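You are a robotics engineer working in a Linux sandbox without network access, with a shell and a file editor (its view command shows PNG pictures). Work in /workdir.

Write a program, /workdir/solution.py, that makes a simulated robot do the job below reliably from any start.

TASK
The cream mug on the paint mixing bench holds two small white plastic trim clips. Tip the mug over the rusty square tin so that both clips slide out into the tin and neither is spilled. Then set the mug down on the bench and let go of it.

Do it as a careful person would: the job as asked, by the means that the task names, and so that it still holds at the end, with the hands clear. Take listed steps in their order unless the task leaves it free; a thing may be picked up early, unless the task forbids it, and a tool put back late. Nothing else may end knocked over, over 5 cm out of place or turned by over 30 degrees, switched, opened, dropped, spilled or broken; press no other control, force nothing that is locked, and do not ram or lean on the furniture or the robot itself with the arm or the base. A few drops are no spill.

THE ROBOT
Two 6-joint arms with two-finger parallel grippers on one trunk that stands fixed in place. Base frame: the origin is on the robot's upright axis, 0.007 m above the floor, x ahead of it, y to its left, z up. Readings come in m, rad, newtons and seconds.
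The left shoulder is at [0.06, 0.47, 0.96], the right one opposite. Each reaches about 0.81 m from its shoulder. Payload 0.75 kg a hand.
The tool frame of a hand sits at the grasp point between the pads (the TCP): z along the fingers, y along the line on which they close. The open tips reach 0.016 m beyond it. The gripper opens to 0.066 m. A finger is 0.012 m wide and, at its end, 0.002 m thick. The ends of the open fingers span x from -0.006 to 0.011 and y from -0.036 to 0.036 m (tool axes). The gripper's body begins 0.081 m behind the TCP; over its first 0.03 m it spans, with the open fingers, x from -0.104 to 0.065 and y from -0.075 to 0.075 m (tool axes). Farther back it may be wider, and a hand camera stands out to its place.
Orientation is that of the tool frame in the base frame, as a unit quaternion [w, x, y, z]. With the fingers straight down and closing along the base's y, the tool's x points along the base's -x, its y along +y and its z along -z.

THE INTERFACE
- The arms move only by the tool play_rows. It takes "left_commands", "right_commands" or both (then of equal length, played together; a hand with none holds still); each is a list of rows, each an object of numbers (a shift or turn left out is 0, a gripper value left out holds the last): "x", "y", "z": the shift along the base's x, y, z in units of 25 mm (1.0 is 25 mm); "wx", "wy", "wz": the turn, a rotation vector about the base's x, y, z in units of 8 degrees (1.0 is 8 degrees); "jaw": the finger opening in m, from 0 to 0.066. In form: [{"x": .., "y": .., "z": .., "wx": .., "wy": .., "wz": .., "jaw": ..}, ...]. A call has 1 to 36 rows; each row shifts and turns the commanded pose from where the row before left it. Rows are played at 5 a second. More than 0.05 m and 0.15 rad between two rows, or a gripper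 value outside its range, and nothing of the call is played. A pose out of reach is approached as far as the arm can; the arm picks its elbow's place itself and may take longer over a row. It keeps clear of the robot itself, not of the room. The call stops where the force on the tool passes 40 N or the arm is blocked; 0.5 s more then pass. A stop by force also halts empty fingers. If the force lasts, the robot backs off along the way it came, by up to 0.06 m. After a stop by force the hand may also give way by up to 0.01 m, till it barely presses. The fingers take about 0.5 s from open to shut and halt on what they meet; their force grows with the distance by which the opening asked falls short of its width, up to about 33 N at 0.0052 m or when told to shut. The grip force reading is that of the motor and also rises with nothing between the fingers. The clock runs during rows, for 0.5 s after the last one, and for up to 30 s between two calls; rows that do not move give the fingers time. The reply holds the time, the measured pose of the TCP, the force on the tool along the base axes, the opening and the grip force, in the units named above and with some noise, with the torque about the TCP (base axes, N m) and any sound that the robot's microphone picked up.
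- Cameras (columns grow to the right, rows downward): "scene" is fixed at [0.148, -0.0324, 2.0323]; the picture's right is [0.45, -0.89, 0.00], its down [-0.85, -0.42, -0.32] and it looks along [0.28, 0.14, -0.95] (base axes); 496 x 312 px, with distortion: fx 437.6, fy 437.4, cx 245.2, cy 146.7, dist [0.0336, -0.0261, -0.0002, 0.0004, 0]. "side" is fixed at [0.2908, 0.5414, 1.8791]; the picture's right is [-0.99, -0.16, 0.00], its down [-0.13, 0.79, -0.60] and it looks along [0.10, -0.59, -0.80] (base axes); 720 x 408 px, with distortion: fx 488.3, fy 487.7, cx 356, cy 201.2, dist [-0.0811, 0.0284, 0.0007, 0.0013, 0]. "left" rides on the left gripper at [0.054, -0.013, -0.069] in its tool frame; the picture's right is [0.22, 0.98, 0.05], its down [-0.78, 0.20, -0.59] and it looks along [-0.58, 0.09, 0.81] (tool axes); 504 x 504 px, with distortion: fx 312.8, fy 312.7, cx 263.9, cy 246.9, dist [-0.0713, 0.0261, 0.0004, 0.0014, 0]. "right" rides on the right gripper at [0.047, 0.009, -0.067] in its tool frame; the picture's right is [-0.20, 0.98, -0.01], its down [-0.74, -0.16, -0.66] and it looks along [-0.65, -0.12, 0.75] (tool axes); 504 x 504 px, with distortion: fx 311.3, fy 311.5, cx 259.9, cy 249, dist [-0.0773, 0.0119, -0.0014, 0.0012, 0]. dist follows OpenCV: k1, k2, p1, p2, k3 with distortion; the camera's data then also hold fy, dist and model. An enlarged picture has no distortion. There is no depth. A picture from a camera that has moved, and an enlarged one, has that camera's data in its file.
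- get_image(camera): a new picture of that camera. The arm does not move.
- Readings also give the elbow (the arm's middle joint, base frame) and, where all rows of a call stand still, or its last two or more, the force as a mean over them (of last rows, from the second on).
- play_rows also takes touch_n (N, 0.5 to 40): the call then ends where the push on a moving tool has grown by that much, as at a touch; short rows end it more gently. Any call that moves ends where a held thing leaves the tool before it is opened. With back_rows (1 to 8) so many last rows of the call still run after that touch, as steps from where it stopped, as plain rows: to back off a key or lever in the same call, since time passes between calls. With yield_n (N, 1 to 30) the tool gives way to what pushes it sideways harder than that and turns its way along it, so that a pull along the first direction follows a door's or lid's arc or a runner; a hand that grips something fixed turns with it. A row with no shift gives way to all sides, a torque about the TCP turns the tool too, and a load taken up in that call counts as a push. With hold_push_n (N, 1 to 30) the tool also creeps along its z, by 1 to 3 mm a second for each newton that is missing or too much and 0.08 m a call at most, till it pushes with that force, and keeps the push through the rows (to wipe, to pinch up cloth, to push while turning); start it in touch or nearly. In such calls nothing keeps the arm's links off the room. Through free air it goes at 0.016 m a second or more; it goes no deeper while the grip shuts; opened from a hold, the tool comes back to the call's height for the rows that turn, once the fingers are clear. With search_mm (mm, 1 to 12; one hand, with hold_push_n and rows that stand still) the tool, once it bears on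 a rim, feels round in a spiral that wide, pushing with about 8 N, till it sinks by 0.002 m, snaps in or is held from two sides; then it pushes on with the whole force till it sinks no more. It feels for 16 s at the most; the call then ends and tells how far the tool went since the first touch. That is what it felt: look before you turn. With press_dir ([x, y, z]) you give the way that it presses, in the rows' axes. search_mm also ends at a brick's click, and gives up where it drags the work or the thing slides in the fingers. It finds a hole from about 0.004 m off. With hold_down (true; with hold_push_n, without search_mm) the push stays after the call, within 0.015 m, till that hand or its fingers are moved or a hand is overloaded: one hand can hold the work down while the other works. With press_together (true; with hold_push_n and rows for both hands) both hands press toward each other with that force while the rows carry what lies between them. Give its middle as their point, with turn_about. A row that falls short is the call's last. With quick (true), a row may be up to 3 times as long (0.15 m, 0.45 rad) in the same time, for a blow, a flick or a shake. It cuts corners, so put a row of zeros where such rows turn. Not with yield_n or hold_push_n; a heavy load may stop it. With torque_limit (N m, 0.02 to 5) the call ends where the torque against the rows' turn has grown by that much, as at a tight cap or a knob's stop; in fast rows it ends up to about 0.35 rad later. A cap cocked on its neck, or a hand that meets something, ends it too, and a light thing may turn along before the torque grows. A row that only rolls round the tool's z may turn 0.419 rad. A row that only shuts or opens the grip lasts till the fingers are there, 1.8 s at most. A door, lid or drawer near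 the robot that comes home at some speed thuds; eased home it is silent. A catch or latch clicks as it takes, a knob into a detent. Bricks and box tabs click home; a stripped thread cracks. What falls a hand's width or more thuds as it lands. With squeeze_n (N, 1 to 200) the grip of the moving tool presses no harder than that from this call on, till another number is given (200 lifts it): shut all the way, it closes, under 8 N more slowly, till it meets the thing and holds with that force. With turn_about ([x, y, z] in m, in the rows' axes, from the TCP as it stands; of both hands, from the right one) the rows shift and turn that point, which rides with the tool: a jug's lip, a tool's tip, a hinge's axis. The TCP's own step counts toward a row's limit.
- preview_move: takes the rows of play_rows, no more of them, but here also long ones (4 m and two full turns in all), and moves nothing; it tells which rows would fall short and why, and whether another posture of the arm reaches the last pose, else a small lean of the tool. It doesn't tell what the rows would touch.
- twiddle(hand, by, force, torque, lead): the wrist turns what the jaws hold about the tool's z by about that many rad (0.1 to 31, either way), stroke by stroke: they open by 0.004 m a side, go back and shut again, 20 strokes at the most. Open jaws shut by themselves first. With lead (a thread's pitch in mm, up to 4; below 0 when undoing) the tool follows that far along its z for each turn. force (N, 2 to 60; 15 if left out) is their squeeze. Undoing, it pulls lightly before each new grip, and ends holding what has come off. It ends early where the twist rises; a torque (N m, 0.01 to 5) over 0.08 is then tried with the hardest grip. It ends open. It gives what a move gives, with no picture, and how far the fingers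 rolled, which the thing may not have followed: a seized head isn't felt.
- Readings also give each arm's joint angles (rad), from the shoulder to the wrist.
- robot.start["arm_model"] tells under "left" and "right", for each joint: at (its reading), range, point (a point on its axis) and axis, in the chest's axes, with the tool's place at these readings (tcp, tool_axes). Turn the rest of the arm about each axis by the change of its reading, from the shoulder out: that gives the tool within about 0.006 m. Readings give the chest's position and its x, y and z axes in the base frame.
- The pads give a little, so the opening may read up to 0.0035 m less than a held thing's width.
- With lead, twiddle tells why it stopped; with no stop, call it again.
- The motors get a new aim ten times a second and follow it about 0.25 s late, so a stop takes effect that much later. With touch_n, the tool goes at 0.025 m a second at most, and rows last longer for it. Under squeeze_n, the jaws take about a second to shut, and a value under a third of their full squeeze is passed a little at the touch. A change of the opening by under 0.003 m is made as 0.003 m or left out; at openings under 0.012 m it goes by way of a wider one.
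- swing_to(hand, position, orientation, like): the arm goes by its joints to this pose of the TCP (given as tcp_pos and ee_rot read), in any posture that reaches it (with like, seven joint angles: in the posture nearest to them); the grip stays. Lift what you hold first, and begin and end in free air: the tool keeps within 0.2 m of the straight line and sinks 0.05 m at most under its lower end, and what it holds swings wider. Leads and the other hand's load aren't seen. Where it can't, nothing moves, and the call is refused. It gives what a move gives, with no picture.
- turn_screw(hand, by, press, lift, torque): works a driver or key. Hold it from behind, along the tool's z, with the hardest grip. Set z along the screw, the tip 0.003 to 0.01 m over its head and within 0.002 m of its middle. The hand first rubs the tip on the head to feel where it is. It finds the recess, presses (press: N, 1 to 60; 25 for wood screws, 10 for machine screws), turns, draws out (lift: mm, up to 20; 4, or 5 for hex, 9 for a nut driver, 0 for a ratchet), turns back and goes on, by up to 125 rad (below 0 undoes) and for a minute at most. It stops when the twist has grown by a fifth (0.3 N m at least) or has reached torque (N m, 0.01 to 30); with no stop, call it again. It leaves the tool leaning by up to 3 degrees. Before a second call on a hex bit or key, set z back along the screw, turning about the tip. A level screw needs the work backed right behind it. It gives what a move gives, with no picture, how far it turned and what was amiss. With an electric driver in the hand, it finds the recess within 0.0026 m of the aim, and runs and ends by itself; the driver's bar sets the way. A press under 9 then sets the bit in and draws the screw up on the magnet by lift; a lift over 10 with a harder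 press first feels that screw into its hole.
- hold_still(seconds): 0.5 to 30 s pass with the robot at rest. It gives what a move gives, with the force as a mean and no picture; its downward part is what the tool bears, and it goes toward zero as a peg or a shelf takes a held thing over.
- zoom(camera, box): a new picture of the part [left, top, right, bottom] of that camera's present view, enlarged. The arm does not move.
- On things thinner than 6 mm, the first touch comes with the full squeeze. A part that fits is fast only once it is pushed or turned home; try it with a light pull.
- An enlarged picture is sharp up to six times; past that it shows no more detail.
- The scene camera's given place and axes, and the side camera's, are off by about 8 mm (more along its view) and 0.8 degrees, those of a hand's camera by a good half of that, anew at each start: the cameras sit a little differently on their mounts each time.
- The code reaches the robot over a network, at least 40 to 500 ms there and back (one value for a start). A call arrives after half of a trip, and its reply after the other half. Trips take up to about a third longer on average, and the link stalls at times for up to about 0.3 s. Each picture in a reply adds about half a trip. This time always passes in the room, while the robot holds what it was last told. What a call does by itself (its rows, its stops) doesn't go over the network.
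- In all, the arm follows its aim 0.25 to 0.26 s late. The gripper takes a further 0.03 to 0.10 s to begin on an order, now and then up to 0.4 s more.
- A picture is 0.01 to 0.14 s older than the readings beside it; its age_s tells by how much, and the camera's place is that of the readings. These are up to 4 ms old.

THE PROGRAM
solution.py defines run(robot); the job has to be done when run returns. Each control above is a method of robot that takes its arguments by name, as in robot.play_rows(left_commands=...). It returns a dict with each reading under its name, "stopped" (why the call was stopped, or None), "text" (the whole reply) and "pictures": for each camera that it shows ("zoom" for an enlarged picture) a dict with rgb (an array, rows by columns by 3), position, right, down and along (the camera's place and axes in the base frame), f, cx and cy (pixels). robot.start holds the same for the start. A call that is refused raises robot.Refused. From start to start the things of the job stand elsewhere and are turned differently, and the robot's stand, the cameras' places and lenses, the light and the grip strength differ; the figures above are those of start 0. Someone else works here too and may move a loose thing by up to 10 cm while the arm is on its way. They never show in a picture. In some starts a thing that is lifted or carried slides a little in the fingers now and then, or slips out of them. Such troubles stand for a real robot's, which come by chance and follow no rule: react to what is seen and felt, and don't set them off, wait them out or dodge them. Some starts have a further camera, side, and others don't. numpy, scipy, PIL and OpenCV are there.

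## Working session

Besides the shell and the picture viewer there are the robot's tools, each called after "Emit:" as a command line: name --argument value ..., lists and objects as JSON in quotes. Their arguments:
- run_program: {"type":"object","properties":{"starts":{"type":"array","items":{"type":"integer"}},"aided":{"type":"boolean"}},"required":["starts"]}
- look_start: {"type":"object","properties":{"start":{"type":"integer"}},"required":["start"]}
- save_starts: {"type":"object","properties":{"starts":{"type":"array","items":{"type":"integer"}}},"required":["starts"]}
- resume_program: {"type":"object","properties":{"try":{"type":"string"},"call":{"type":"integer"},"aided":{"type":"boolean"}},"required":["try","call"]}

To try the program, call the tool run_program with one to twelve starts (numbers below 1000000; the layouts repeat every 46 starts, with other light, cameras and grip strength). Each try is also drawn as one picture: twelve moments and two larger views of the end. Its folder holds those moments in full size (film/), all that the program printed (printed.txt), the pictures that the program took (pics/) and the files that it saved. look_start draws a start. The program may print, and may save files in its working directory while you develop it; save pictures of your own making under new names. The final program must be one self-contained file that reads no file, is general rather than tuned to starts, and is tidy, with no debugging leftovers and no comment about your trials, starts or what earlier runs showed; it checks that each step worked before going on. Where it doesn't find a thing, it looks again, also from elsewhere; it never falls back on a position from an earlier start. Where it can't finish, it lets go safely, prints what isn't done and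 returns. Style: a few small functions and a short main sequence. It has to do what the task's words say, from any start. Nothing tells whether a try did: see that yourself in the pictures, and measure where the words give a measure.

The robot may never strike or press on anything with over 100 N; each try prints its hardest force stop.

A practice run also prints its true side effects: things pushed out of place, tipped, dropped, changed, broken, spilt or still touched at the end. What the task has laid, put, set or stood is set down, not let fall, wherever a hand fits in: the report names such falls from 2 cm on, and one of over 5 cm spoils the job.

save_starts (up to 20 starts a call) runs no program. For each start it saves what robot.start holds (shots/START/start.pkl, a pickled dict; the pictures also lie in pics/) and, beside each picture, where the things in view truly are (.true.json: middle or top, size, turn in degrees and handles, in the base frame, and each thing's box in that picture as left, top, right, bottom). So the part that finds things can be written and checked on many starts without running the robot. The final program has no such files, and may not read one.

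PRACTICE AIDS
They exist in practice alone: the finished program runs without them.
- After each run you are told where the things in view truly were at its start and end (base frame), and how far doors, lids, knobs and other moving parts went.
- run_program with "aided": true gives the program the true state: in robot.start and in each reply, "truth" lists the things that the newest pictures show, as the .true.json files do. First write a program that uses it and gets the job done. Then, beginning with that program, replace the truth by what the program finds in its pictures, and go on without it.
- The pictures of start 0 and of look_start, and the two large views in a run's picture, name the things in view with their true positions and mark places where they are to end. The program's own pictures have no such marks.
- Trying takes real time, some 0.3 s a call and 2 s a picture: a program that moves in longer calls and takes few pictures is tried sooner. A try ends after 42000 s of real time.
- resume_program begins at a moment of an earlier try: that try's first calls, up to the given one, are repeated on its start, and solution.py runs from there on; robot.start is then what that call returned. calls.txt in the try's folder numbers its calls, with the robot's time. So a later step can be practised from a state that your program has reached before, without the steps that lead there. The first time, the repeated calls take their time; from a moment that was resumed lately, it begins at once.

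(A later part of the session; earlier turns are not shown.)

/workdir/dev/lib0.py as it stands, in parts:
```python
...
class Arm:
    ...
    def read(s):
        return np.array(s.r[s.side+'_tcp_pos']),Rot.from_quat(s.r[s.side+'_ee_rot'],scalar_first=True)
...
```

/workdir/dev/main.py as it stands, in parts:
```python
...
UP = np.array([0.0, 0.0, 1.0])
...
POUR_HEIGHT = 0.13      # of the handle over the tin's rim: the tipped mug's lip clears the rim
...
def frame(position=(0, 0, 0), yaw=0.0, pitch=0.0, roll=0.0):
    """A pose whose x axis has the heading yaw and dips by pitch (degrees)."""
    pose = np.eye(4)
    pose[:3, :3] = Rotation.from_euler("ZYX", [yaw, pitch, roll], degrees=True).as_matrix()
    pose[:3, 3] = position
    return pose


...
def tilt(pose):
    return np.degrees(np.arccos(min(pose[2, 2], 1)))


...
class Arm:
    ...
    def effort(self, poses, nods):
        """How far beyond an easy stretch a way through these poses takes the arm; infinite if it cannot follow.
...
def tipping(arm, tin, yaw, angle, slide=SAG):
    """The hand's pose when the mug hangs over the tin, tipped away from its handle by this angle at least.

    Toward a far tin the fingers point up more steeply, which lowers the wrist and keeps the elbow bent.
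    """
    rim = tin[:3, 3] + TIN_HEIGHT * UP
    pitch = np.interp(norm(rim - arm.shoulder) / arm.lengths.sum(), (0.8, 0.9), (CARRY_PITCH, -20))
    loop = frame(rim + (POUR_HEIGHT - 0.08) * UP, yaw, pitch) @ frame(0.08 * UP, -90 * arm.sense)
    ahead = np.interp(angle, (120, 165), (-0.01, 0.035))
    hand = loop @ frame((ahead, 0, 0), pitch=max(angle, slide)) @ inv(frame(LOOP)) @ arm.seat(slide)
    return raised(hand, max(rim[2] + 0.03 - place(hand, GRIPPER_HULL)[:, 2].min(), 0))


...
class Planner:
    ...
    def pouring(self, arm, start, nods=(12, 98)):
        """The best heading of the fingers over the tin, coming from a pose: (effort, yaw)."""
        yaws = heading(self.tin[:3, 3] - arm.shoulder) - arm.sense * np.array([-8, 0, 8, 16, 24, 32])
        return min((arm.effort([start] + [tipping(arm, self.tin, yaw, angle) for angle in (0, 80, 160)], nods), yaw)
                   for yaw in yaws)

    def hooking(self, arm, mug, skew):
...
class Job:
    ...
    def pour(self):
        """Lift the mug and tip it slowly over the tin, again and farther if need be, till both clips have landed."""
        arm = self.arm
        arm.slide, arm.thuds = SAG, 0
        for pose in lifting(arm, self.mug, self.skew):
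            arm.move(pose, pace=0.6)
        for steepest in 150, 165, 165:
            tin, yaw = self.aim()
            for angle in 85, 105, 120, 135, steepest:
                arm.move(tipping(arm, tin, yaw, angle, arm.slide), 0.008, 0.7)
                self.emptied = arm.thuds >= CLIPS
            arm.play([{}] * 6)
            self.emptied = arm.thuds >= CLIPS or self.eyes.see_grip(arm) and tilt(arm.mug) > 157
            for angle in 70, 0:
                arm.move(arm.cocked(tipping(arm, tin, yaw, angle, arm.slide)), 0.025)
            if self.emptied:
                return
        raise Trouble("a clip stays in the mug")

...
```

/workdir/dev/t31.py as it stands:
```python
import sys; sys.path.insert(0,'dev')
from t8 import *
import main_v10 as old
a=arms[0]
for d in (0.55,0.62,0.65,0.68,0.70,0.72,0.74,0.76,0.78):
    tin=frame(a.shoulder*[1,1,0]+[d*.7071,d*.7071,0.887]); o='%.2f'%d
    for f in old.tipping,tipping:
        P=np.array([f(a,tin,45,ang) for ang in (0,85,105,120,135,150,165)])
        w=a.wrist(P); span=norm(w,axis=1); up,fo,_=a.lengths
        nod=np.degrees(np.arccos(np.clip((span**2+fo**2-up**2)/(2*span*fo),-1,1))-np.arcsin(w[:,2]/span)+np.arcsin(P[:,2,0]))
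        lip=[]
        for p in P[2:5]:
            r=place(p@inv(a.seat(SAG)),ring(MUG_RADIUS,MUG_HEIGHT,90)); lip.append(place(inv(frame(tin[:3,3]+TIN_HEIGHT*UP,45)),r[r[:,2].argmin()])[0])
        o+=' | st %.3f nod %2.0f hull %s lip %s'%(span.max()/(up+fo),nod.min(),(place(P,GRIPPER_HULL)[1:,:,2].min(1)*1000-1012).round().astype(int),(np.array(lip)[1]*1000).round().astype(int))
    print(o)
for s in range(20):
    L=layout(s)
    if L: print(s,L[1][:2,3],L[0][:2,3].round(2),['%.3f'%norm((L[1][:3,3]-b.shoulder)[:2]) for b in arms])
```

```bash
cd /workdir && python3 - <<'E'
s=open('dev/main.py').read()
def rep(a,b):
    global s
    assert s.count(a)==1,a
    s=s.replace(a,b)
rep("(POUR_HEIGHT - 0.08) * UP, yaw, pitch) @ frame(0.08 * UP,","(POUR_HEIGHT - 0.1) * UP, yaw, pitch) @ frame(0.1 * UP,")
rep('''        return min((arm.effort([start] + [tipping(arm, self.tin, yaw, angle) for angle in (0, 80, 160)], nods), yaw)
                   for yaw in yaws)
''','''        ways = [[start] + [tipping(arm, self.tin, yaw, angle) for angle in (0, 80, 160)] for yaw in yaws]
        return min((4 * arm.effort(way, nods), yaw) for way, yaw in zip(ways, yaws))
''')
rep("tilt(arm.mug) > 157","tilt(arm.mug) > 150 and steepest > 150")
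open('dev/main.py','w').write(s)
E
python3 dev/t31.py | head -9; python3 dev/t11.py;  python3 dev/g.py 022 023 024 025 026 027 | grep -o '!.*!\|!' | tr -cd '!\n' | sort | uniq -c; cat dev/main.py dev/dbg.py > solution.py
```

```text
0.55 | st 0.659 nod 29 hull [64 67 65 61 42 29] lip [-6 23 35] | st 0.663 nod 29 hull [64 67 65 61 43 30] lip [-3 23 36]
0.62 | st 0.763 nod 24 hull [64 67 65 61 42 29] lip [-6 23 35] | st 0.768 nod 24 hull [64 67 65 61 43 30] lip [-3 23 36]
0.65 | st 0.809 nod 21 hull [64 67 65 61 42 29] lip [-6 23 35] | st 0.809 nod 23 hull [63 65 63 60 41 30] lip [-6 23 35]
0.68 | st 0.856 nod 17 hull [64 67 65 61 42 29] lip [-6 23 35] | st 0.836 nod 28 hull [56 58 57 53 34 30] lip [-9 22 35]
0.70 | st 0.887 nod 14 hull [64 67 65 61 42 29] lip [-6 23 35] | st 0.857 nod 31 hull [52 54 52 48 30 30] lip [-12  22  34]
0.72 | st 0.918 nod 11 hull [64 67 65 61 42 29] lip [-6 23 35] | st 0.879 nod 33 hull [47 49 48 44 30 30] lip [-18  21  33]
0.74 | st 0.949 nod  6 hull [64 67 65 61 42 29] lip [-6 23 35] | st 0.910 nod 31 hull [46 49 47 43 30 30] lip [-18  21  33]
0.76 | st 0.980 nod -0 hull [64 67 65 61 42 29] lip [-6 23 35] | st 0.942 nod 26 hull [46 49 47 43 30 30] lip [-18  21  33]
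0.78 | st 1.012 nod -11 hull [64 67 65 61 42 29] lip [-6 23 35] | st 0.974 nod 20 hull [46 49 47 43 30 30] lip [-18  21  33]
 0 r 0.248  76| l 1.028 -76| left skew 0 0.007 spot [-0.15  0.05] turn -15 lit 0.000 tin 0.165 then left -69 0.029 pour 0.022 off 32 land 0.00 turn 21 0.007 7.9s
 1 r 0.037  62| l inf -62| right skew 62 pour 0.026 off -24 land 0.00 turn -28 0.007 0.4s
 2 r 36.071  76| l 0.108 -62| left skew 0 0.007 spot [-0.05  0.04] turn 15 lit 0.000 tin 0.296 then left -69 0.031 pour 0.024 off 16 land 0.00 turn 21 0.008 7.3s
 3[[0.69, -0.24]] r 0.297  62| l 2.721 -90| right skew 0 0.025 spot [-0.06 -0.02] turn 0 lit 0.000 tin 0.162 then right 69 0.030 pour 0.023 off -8 land 0.00 turn -21 0.007 5.7s

 5 r 0.035  76| l 1.066 -83| right skew 76 pour 0.024 off -32 land 0.00 turn -14 0.008 0.4s
 6 r 0.708  69| l 0.747 -76| right skew 0 0.010 spot [-0.15  0.07] turn 45 lit 0.000 tin 0.234 then left -69 0.026 pour 0.019 off 24 land 0.00 turn 21 0.007 10.7s
 7 r 0.032  69| l 0.573 -83| right skew 69 pour 0.026 off -32 land -0.02 turn -21 0.007 0.4s
 8 r 36.033  69| l 0.475 -62| right skew 0 0.007 spot [-0.08  0.04] turn 0 lit 0.000 tin 0.217 then left -69 0.035 pour 0.028 off 24 land 0.00 turn 21 0.007 6.3s
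 9 r 0.038  76| l 1.003 -69| right skew 76 pour 0.026 off -24 land -0.02 turn -14 0.008 0.4s
10 r 0.031  69| l 1.005 -90| right skew 69 pour 0.024 off -16 land -0.04 turn -21 0.007 0.5s
11 r 0.032  69| l 0.463 -76| right skew 69 pour 0.024 off -32 land 0.00 turn -21 0.008 0.5s
12 r 36.034  69| l 0.038 -69| left skew -69 pour 0.028 off 0 land 0.04 turn 21 0.009 0.5s
13 r 36.063  69| l 0.432 -62| left skew -12 0.013 spot [-0.06  0.  ] turn -0 lit 0.000 tin 0.205 then left -69 0.033 pour 0.026 off 24 land 0.00 turn 21 0.008 8.0s
14 r 0.030  69| l 0.716 -69| right skew 69 pour 0.023 off -24 land 0.00 turn -21 0.008 0.5s
15[[0.66, -0.25]] r 1.109  76| l 9.084 -76| right skew 0 0.010 spot [-0.13  0.07] turn -15 lit 0.000 tin 0.271 then left -69 0.038 pour 0.029 off 8 land 0.04 turn 21 0.008 9.9s
16 r 0.032  69| l 1.805 -62| right skew 69 pour 0.023 off 0 land -0.02 turn -11 0.007 0.5s
17 r 0.028  69| l 0.607 -90| right skew 69 pour 0.021 off -16 land 0.00 turn -21 0.007 0.5s
18 r 0.033  69| l 1.253 -83| right skew 69 pour 0.027 off -24 land 0.00 turn -21 0.007 0.5s
19 r 0.632  76| l 1.013 -62| left skew 0 0.012 spot [-0.12  0.01] turn -0 lit 0.000 tin 0.166 then left -69 0.030 pour 0.022 off 32 land 0.00 turn 21 0.008 7.1s
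      5 !
     38 !!
```

Emit:
run_program --starts '[62,154,108,17]' --aided true

```text
start 62: the program ran to its end; ended at 478 s after 302 calls; force stops 0; side effects: none; picture: runs/028_start62/film.png
truly, at the start (base frame, m): mug middle [0.593, -0.093, 0.934], turned 166.0 degrees; rusty brush tin middle [0.545, 0.06, 0.949], turned 165.0 degrees; trim clip middle [0.597, -0.094, 0.902], turned -104.0 degrees; trim clip middle [0.623, -0.1, 0.902], turned -104.0 degrees; masking tape roll middle [0.406, 0.516, 0.94], turned -77.0 degrees; masking tape roll middle [0.411, 0.345, 0.94], turned -11.0 degrees; spray gun cup middle [0.401, 0.67, 0.944], turned -103.0 degrees; spray gun cup middle [0.541, 0.668, 0.944], turned -104.0 degrees; stirring stick middle [0.523, -0.284, 0.891], turned -62.0 degrees; engine enamel tin middle [0.413, 0.815, 0.936], turned -104.0 degrees
truly, at the end (base frame, m): mug middle [0.605, -0.078, 0.934], turned 147.0 degrees; rusty brush tin middle [0.6, 0.099, 0.949], turned 165.0 degrees; trim clip middle [0.63, -0.065, 0.902], turned -128.0 degrees; trim clip middle [0.642, -0.077, 0.902], turned -168.0 degrees; masking tape roll middle [0.406, 0.516, 0.94], turned -77.0 degrees; masking tape roll middle [0.411, 0.345, 0.94], turned -11.0 degrees; spray gun cup middle [0.401, 0.67, 0.944], turned -103.0 degrees; spray gun cup middle [0.541, 0.668, 0.944], turned -104.0 degrees; stirring stick middle [0.523, -0.284, 0.891], turned -62.0 degrees; engine enamel tin middle [0.413, 0.815, 0.936], turned -104.0 degrees; mixing bench middle drawer middle [0.481, 0.508, 0.747], slid to 0.0385 (shut 0.0, open 0.336)
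truly, parts that move: kitchen scale tare button slides from 0 (shut) to 2 (open) mm: -0 at the start, -0 to -0 on the way, -0 at the end; mixing bench middle drawer slides from 0 (shut) to 336 (open) mm: 38.5 at the start, 38.5 to 38.5 on the way, 38.5 at the end
Trouble: the tin is out of this arm's reach
Trouble: the mug is not where it was
Trouble: the mug is not where it was
Trouble: the mug is not where it was
Trouble: the mug is not where it was
Trouble: the mug is not where it was
Trouble: the mug is not where it was
Trouble: the mug is not where it was
Trouble: the mug is not where it was
Not done: the clips are not in the tin.

start 154: the program ran to its end; ended at 110 s after 81 calls; force stops 0; side effects: none; picture: runs/028_start154/film.png
truly, at the start (base frame, m): mug middle [0.593, -0.093, 0.934], turned 166.0 degrees; rusty brush tin middle [0.545, 0.06, 0.949], turned 165.0 degrees; trim clip middle [0.597, -0.094, 0.902], turned -104.0 degrees; trim clip middle [0.623, -0.1, 0.902], turned -104.0 degrees; masking tape roll middle [0.406, 0.516, 0.94], turned -77.0 degrees; masking tape roll middle [0.411, 0.345, 0.94], turned -11.0 degrees; spray gun cup middle [0.401, 0.67, 0.944], turned -103.0 degrees; spray gun cup middle [0.541, 0.668, 0.944], turned -104.0 degrees; stirring stick middle [0.523, -0.284, 0.891], turned -62.0 degrees; engine enamel tin middle [0.413, 0.815, 0.936], turned -104.0 degrees
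truly, at the end (base frame, m): mug middle [0.616, -0.079, 0.934], turned 141.0 degrees; rusty brush tin middle [0.545, 0.06, 0.949], turned 165.0 degrees; trim clip middle [0.496, 0.04, 0.895], turned -151.0 degrees; trim clip middle [0.517, 0.117, 0.897], turned -63.0 degrees; masking tape roll middle [0.406, 0.516, 0.94], turned -77.0 degrees; masking tape roll middle [0.411, 0.345, 0.94], turned -11.0 degrees; spray gun cup middle [0.401, 0.67, 0.944], turned -103.0 degrees; spray gun cup middle [0.541, 0.668, 0.944], turned -104.0 degrees; stirring stick middle [0.523, -0.284, 0.891], turned -62.0 degrees; engine enamel tin middle [0.413, 0.815, 0.936], turned -104.0 degrees
truly, parts that move: mixing bench right drawer slides from 0 (shut) to 336 (open) mm: 0 at the start, 0 to 0 on the way, 0 at the end; kitchen scale tare button slides from 0 (shut) to 2 (open) mm: -0 at the start, -0 to -0 on the way, -0 at the end
The mug has been emptied over the tin and stands on the bench.

start 108: the program ran to its end; ended at 120 s after 79 calls; force stops 0; side effects: none; picture: runs/028_start108/film.png
truly, at the start (base frame, m): mug middle [0.593, -0.093, 0.934], turned 166.0 degrees; rusty brush tin middle [0.545, 0.06, 0.949], turned 165.0 degrees; trim clip middle [0.597, -0.094, 0.902], turned -104.0 degrees; trim clip middle [0.623, -0.1, 0.902], turned -104.0 degrees; masking tape roll middle [0.406, 0.516, 0.94], turned -77.0 degrees; masking tape roll middle [0.411, 0.345, 0.94], turned -11.0 degrees; spray gun cup middle [0.401, 0.67, 0.944], turned -103.0 degrees; spray gun cup middle [0.541, 0.668, 0.944], turned -104.0 degrees; stirring stick middle [0.523, -0.284, 0.891], turned -62.0 degrees; engine enamel tin middle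 [0.413, 0.815, 0.936], turned -104.0 degrees
truly, at the end (base frame, m): mug middle [0.622, -0.109, 0.934], turned 153.0 degrees; rusty brush tin middle [0.545, 0.06, 0.949], turned 165.0 degrees; trim clip middle [0.54, 0.108, 0.895], turned -131.0 degrees; trim clip middle [0.544, 0.061, 0.895], turned 42.0 degrees; masking tape roll middle [0.406, 0.516, 0.94], turned -77.0 degrees; masking tape roll middle [0.411, 0.345, 0.94], turned -11.0 degrees; spray gun cup middle [0.401, 0.67, 0.944], turned -103.0 degrees; spray gun cup middle [0.541, 0.668, 0.944], turned -104.0 degrees; stirring stick middle [0.523, -0.284, 0.891], turned -62.0 degrees; engine enamel tin middle [0.413, 0.815, 0.936], turned -104.0 degrees
truly, parts that move: mixing bench right drawer slides from 0 (shut) to 336 (open) mm: 0 at the start, 0 to 0 on the way, 0 at the end; kitchen scale tare button slides from 0 (shut) to 2 (open) mm: -0 at the start, -0 to -0 on the way, -0 at the end
The mug has been emptied over the tin and stands on the bench.

start 17: the program ran to its end; ended at 109 s after 80 calls; force stops 0; side effects: none; picture: runs/028_start17/film.png
truly, at the start (base frame, m): mug middle [0.489, -0.12, 0.922], turned -175.0 degrees; rusty brush tin middle [0.408, 0.132, 0.937], turned 20.0 degrees; trim clip middle [0.494, -0.12, 0.89], turned -85.0 degrees; trim clip middle [0.52, -0.118, 0.89], turned -85.0 degrees; masking tape roll middle [0.387, 0.492, 0.887], turned -89.0 degrees; spray gun cup middle [0.383, 0.646, 0.932], turned -103.0 degrees; masking tape roll middle [0.41, 0.354, 0.887], turned -69.0 degrees; stirring stick middle [0.387, -0.254, 0.878], turned -81.0 degrees; spray gun cup middle [0.522, 0.643, 0.932], turned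 -104.0 degrees; engine enamel tin middle [0.395, 0.791, 0.923], turned -105.0 degrees; gun washer start button middle [0.622, 0.681, 0.944], slid to -0.0 (shut 0.0, open 0.004)
truly, at the end (base frame, m): mug middle [0.494, -0.11, 0.922], turned 167.0 degrees; rusty brush tin middle [0.408, 0.132, 0.937], turned 20.0 degrees; trim clip middle [0.45, 0.112, 0.885], turned -177.0 degrees; trim clip middle [0.402, 0.16, 0.883], turned -139.0 degrees; masking tape roll middle [0.387, 0.492, 0.887], turned -89.0 degrees; spray gun cup middle [0.383, 0.646, 0.932], turned -103.0 degrees; masking tape roll middle [0.41, 0.354, 0.887], turned -69.0 degrees; stirring stick middle [0.387, -0.254, 0.878], turned -81.0 degrees; spray gun cup middle [0.522, 0.643, 0.932], turned -104.0 degrees; engine enamel tin middle [0.395, 0.791, 0.923], turned -105.0 degrees; gun washer start button middle [0.622, 0.681, 0.944], slid to -0.0 (shut 0.0, open 0.004)
truly, parts that move: gun washer start button slides from 0 (shut) to 4 (open) mm: -0 at the start, -0 to -0 on the way, -0 at the end
The mug has been emptied over the tin and stands on the bench.
```

```bash
cd /workdir && python3 dev/g.py 028; awk '/retire/{f=1} f{print}' runs/028_start62/log.txt | cut -c1-170 | head -60
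```

```text
028_start108  <.49> rGRIP9.3/26 aim[.53 T16/17 w6.9] <.45> aim[.59 T18/17 w6.9] <.39> {T101 5,-12,36} {T115 -22,-7,35} !! {T129 -30,-15,42} {T142 -42,-9,55} <.49> lan[.50 T7/7 w6.9] lan[.59 T10/7 w6.9] t5 <.49> 
     OK / 
028_start154  <.37> rGRIP9.5/23 aim[.49 T18/17 w7.2] <.38> aim[.48 T18/17 w7.2] <.45> {T102 5,-10,37} {T116 -24,-5,31} !!! {T130 -34,-10,34} {T142 -39,-3,52} <.36> lan[.55 T6/6 w7.2] lan[.37 T7/6 w7.2] <.36> 
     OK / 
028_start17  <.44> rGRIP9.4/27 aim[.48 T15/21 w5.8] <.39> aim[.53 T21/21 w5.8] <.43> {T105 0,-8,40} ! ! {T118 -19,-9,44} {T132 -32,-3,55} {T144 -37,-9,64} <.46> lan[.38 T10/25 w4.4] lan[.43 T23/25 w4.4] t7 t6 t6 t6 <.46> 
     OK / 
028_start62  <.47> rGRIP9.5/23 aim[.52 T12/11 w7.0] <.47> aim[.56 T14/11 w7.0] <.43> <.47> <.46> lan[.58 T5/10 w7.0] lan[.42 T10/10 w7.0] t4 t1 <.47> <.44> <.47> <.49> <.47> <.42> <.47> <.49> <.47> <.48> <.47> <.49> <.47> <.49> <.47> <.44> 
     Trouble: the tin is out of this arm's reach / Trouble: the mug is not where it was / Trouble: the mug is not where it was / Trouble: the mug is not where it was / Trouble: the mug is not where it was / Trouble: the mug is not where it was / Trouble: the mug is not where it was / Trouble: the mug is not where it was / Trouble: the mug is not where it was / Not done: the clips are not in the tin. / 
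97.4 r retire 3 492.0 -139.1 1039.4 59.2 41.9 1.3 w 0.0/17 F 8 e0.005 j-144,-38,131 ([0.605, -0.078, 0.934], 147.0, 0) 
99.5 r retire 7 494.8 -136.3 1158.0 56.6 -5.5 -0.8 w 0.0/18 F 11 e0.005 j-50,-40,44 ([0.605, -0.078, 0.934], 147.0, 0) 
101.5 r retire 6 424.0 -259.8 1143.5 30.4 -3.4 -0.3 w 0.0/18 F 15 e0.007 j-2,-29,1 ([0.605, -0.078, 0.934], 147.0, 0) 
108.5 r jaw 8 298.2 -469.8 1154.7 -172.8 89.1 -172.9 w 65.6/0 F 3 einf j-0,109,0 ([0.605, -0.078, 0.934], 147.0, 0) 
  fit 27 recognise mug 0.56 621.2 -69.2 880.0 -31.5 0.0 0.0 | off 1.2 0.8 -0.0 -31.5 0.0 0.0
  fit 28 locate mug 0.54 621.2 -66.7 878.9 -30.7 0.0 0.0 | off -1.3 2.2 -1.0 0.9 0.0 0.0
  fit 29 locate mug 0.54 621.2 -66.7 878.8 -30.7 0.0 0.0 | off 0.0 -0.0 -0.1 0.0 0.0 0.0
  fit 30 recognise tin 0.49 596.6 116.9 879.5 76.1 0.0 0.0 | off -13.4 -13.1 -0.5 76.1 0.0 0.0
  fit 31 locate tin 0.47 598.4 114.9 889.6 75.5 0.0 0.0 | off -1.5 -2.3 10.2 -0.6 0.0 0.0
126.9 l take 11 461.2 3.2 1138.0 -19.4 -5.6 0.6 w 66.0/0 F 18 e0.004 j64,-48,-60 ([0.605, -0.078, 0.934], 147.0, 0) 
129.0 l take 7 460.3 7.2 1037.7 -17.7 41.3 0.7 w 66.0/0 F 23 e0.004 j141,-51,-124 ([0.605, -0.078, 0.934], 147.0, 0) 
  fit 32 recognise tin 0.48 598.4 120.6 878.8 -14.0 0.0 0.0 | off -11.6 -9.4 -1.2 -14.0 0.0 0.0
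  fit 33 locate tin 0.44 598.4 115.0 889.1 -14.6 0.0 0.0 | off 1.3 -5.5 10.4 -0.7 0.0 0.0
131.2 l close_in 1 461.7 8.6 1035.6 -18.7 42.7 -0.2 w 66.0/0 F 21 e0.005 j143,-51,-126 ([0.605, -0.078, 0.934], 147.0, 0) 
  fit 34 find_own_fingers fingers 0.71 463.7 9.9 1033.9 -18.7 42.7 -0.2 | off 2.2 1.9 -0.2 -0.0 0.0 -0.0
  fit 35 locate mug 0.67 624.1 -99.3 902.8 -34.7 -2.7 4.1 | off 19.1 -26.6 24.0 -4.1 -2.7 4.1
  fit 36 locate mug 0.65 626.7 -100.8 902.1 -35.1 -4.9 4.3 | off 2.9 0.2 -0.9 -0.2 -2.2 0.2
133.8 l close_in 2 456.5 -14.0 1042.8 -20.3 36.7 3.9 w 66.0/0 F 21 e0.005 j136,-48,-124 ([0.605, -0.078, 0.934], 147.0, 0) 
  fit 37 find_own_fingers fingers 0.72 456.6 -14.0 1042.7 -20.3 36.7 3.9 | off 0.1 0.0 -0.0 0.0 0.0 -0.0
  fit 38 locate mug 0.68 622.5 -102.0 904.9 -35.0 -3.1 4.1 | off -2.5 -3.2 3.3 -0.0 1.8 -0.3
  fit 39 locate mug 0.68 622.5 -102.0 904.9 -35.0 -3.0 4.1 | off 0.0 0.0 -0.0 0.0 0.0 0.0
136.9 l close_in 5 489.8 -38.6 990.5 -21.9 17.2 2.8 w 66.0/0 F 7 e0.006 j89,-36,-78 ([0.605, -0.078, 0.934], 147.0, 0) 
137.9 l close_in 1 490.1 -36.4 983.6 -22.0 16.9 3.0 w 66.0/0 F 7 e0.006 j86,-36,-76 ([0.605, -0.078, 0.934], 147.0, 0) 
  fit 40 find_own_fingers fingers 0.67 489.9 -36.4 983.7 -22.0 16.9 3.0 | off -0.2 -0.0 0.0 0.0 0.0 -0.0
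  fit 41 locate mug 0.55 607.7 -114.1 897.7 -34.8 -1.1 3.2 | off -5.6 -18.9 -5.6 -0.0 1.9 -0.9
140.7 l retire 4 453.3 -8.6 1021.4 -18.4 40.2 7.2 w 66.0/0 F 8 e0.004 j138,-49,-127 ([0.605, -0.078, 0.934], 147.0, 0) 
142.0 l retire 3 449.9 -8.0 1051.3 -18.5 40.5 7.0 w 66.0/0 F 10 e0.018 j141,-53,-131 ([0.605, -0.078, 0.934], 147.0, 0) 
144.4 l retire 8 448.5 -31.8 1179.5 -24.7 -10.4 1.9 w 66.0/0 F 5 e0.004 j61,-45,-62 ([0.605, -0.078, 0.934], 147.0, 0) 
145.7 l retire 3 451.6 -30.9 1154.6 -24.7 -10.7 1.8 w 66.0/0 F 8 e0.004 j56,-47,-56 ([0.605, -0.078, 0.934], 147.0, 0) 
148.8 l retire 12 427.6 258.0 1133.5 -29.7 -2.6 0.1 w 66.0/0 F 14 e0.007 j0,-30,-0 ([0.605, -0.078, 0.934], 147.0, 0) 
154.8 l jaw 8 299.2 470.0 1153.0 174.3 88.8 174.3 w 66.0/0 F 13 einf j-0,109,0 ([0.605, -0.078, 0.934], 147.0, 0) 
  fit 42 recognise mug 0.56 621.3 -69.0 879.7 -31.4 0.0 0.0 | off 1.3 1.0 -0.3 -31.4 0.0 0.0
  fit 43 locate mug 0.55 621.2 -66.7 878.5 -30.7 0.0 0.0 | off -1.2 1.9 -1.2 0.7 0.0 0.0
  fit 44 locate mug 0.54 621.3 -66.7 878.5 -30.6 0.0 0.0 | off 0.0 0.0 -0.0 0.0 0.0 0.0
  fit 45 recognise tin 0.49 597.0 117.8 880.3 76.1 0.0 0.0 | off -13.0 -12.2 0.3 76.1 0.0 0.0
  fit 46 locate tin 0.47 598.4 114.8 888.4 75.5 0.0 0.0 | off -2.6 -2.1 8.1 -0.7 0.0 0.0
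172.9 l take 11 463.0 3.0 1136.2 -18.9 -5.5 0.6 w 66.0/0 F 18 e0.004 j65,-49,-60 ([0.605, -0.078, 0.934], 147.0, 0) 
175.0 l take 7 460.4 6.6 1040.3 -18.0 41.4 0.4 w 66.0/0 F 24 e0.006 j142,-51,-125 ([0.605, -0.078, 0.934], 147.0, 0) 
  fit 47 recognise tin 0.47 598.3 120.8 878.3 -103.8 0.0 0.0 | off -11.7 -9.2 -1.7 -103.8 0.0 0.0
  fit 48 locate tin 0.49 599.8 120.8 893.2 -104.3 0.0 0.0 | off -0.4 1.4 15.0 -0.5 0.0 0.0
177.4 l close_in 1 461.5 7.4 1038.4 -18.7 42.1 -0.3 w 66.0/0 F 10 e0.006 j143,-51,-126 ([0.605, -0.078, 0.934], 147.0, 0) 
  fit 49 find_own_fingers fingers 0.71 461.7 7.4 1038.2 -18.7 42.1 -0.3 | off 0.3 0.0 -0.0 0.0 0.0 0.0
  fit 50 locate mug 0.66 625.1 -99.7 904.7 -34.5 -3.1 4.1 | off 20.1 -26.4 26.3 -3.9 -3.1 4.1
  fit 51 locate mug 0.66 625.1 -99.5 904.8 -34.7 -3.1 4.3 | off -0.1 0.2 0.0 -0.1 -0.1 0.2
180.0 l close_in 2 453.8 -6.8 1047.8 -19.5 38.4 4.2 w 66.0/0 F 6 e0.006 j138,-50,-126 ([0.605, -0.078, 0.934], 147.0, 0) 
  fit 52 find_own_fingers fingers 0.69 453.6 -6.8 1048.0 -19.5 38.4 4.2 | off -0.2 -0.0 0.0 -0.0 0.0 0.0
  fit 53 locate mug 0.68 623.5 -100.2 904.2 -34.8 -2.9 4.1 | off -0.9 -1.5 -0.4 -0.1 0.2 -0.2
  fit 54 locate mug 0.69 623.5 -100.2 904.2 -34.7 -2.9 4.1 | off -0.0 -0.0 -0.0 0.0 0.0 0.0
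183.2 l close_in 5 488.4 -34.7 990.4 -21.8 18.0 3.0 w 66.0/0 F 7 e0.006 j90,-36,-79 ([0.605, -0.078, 0.934], 147.0, 0) 
184.1 l close_in 1 490.3 -35.8 980.5 -21.9 17.9 3.4 w 66.0/0 F 5 e0.006 j88,-36,-78 ([0.605, -0.078, 0.934], 147.0, 0) 
  fit 55 find_own_fingers fingers 0.67 490.3 -35.8 980.5 -21.9 17.9 3.4 | off -0.0 -0.0 0.0 -0.0 0.0 -0.0
  fit 56 locate mug 0.55 609.3 -115.2 899.0 -34.8 -4.0 3.6 | off -3.4 -20.7 -3.6 0.0 -1.1 -0.6
187.0 l retire 4 454.8 -8.0 1023.0 -18.2 39.8 7.2 w 66.0/0 F 9 e0.004 j137,-49,-126 ([0.605, -0.078, 0.934], 147.0, 0) 
188.3 l retire 3 450.4 -6.7 1052.1 -18.3 39.9 6.9 w 66.0/0 F 9 e0.016 j140,-53,-130 ([0.605, -0.078, 0.934], 147.0, 0) 
190.4 l retire 7 449.9 -29.1 1181.5 -24.4 -10.3 1.9 w 66.0/0 F 7 e0.004 j61,-45,-62 ([0.605, -0.078, 0.934], 147.0, 0) 
191.8 l retire 3 452.6 -31.2 1152.3 -24.5 -10.6 2.1 w 66.0/0 F 8 e0.004 j57,-47,-56 ([0.605, -0.078, 0.934], 147.0, 0) 
194.8 l retire 12 427.9 260.0 1134.5 -29.5 -2.5 -0.3 w 66.0/0 F 15 e0.007 j1,-30,-0 ([0.605, -0.078, 0.934], 147.0, 0) 
200.9 l jaw 8 299.3 469.6 1152.7 174.2 88.8 174.4 w 66.0/0 F 13 einf j-0,109,-0 ([0.605, -0.078, 0.934], 147.0, 0) 
  fit 57 recognise mug 0.56 621.1 -69.1 880.0 -31.5 0.0 0.0 | off 1.1 0.9 0.0 -31.5 0.0 0.0
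  fit 58 locate mug 0.54 621.2 -66.7 878.8 -30.6 0.0 0.0 | off -1.1 2.1 -1.3 0.9 0.0 0.0
```

```bash
cd /workdir && cat dev/ov.py; python3 dev/ov.py view/c1.png 2 028_start62:39,41; cat dev/t19.py
```

```text
"""python3 dev/ov.py out.png ncols rundir:idx ...   overlay of logged fits"""
import sys,pickle,cv2,numpy as np
sys.path.insert(0,'dev')
from main import *
_c={}
def load(run,i):
    if run not in _c: _c[run]=pickle.load(open(f'runs/{run}/data.pkl','rb'))
    d=_c[run][i]; pic=dict(d['pic']); pic['rgb']=cv2.imdecode(pic['rgb'],1)
    v=View(pic); v.pose=d['pose']; v.free=np.unpackbits(d['free'])[:v.light.size].reshape(v.light.shape).astype(np.float32)
    return v,d
def draw(v,thing,pose,text='',size=600,gain=1.0):
    im=np.clip(v.picture['rgb'][...,::-1].astype(np.float32)*gain,0,255).astype(np.uint8); k=size/max(im.shape[:2])
    im=cv2.resize(im,None,fx=k,fy=k,interpolation=cv2.INTER_CUBIC); out=np.zeros((size,size,3),np.uint8); out[:im.shape[0],:im.shape[1]]=im[:size,:size]
    if thing is not None:
        pts,_=thing.outline((inv(pose)@v.pose)[:3,3])
        for p in v.pixels(place(pose,pts)): cv2.circle(out,(int((p.real+.5)*k),int((p.imag+.5)*k)),1,(0,0,255),-1)
    cv2.putText(out,text,(4,16),0,0.5,(0,255,255),1); return out
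def grid(ims,n):
    ims=ims+[np.zeros_like(ims[0])]*(-len(ims)%n); return np.vstack([np.hstack(ims[i:i+n]) for i in range(0,len(ims),n)])
if __name__=='__main__':
    ims=[]; n=int(sys.argv[2])
    for a in sys.argv[3:]:
        run,ids=a.split(':')
        for i in ids.split(','):
            v,d=load(run,int(i)); ims.append(draw(v,{'mug':MUG,'tin':TIN}.get(d['thing']),d['found'],f"{run}:{i} {d['who']} {d['score']:.2f}",size=min(600,1600//n)))
    cv2.imwrite(sys.argv[1],grid(ims,n))
"""yaw error of mug fits vs truth by stage"""
import sys,glob,re
for r in sorted(sum([glob.glob('runs/'+a+'*') for a in sys.argv[1:]],[])):
    L=open(r+'/log.txt').read().split('\n'); o=''
    # truth yaw = next logged
    ty=[None]*len(L); cur=None
    for i in reversed(range(len(L))):
        m=re.search(r'\], (-?[\d.]+), (\d+)\)',L[i])
        if m: cur=float(m.group(1))
        ty[i]=cur
    pitch=90; prev=''
    for i,l in enumerate(L):
        p=l.split()
        if not p: continue
        if p[0] not in('fit','SEEN','LIP'):
            pitch=float(p[8]); who=p[2]; hy=float(p[7]); continue
        if p[0]=='fit' and p[3]=='mug' and ty[i] is not None:
            e=(float(p[8])-ty[i]+360)%360-180
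            if p[2]=='recognise': fixed=True; o+=' |'; n=0
            elif p[2]=='locate':
                n+=1
                if n%2==0: o+=' %s%+.0f'%('F' if fixed else 'A' if pitch>32 else 'B',e); fixed=False
            elif p[2]=='close_in': o+=' C%s(sk%.0f)'%(p[4][1:],(hy-ty[i]+360)%360-180)
    print(r[5:],o)
```

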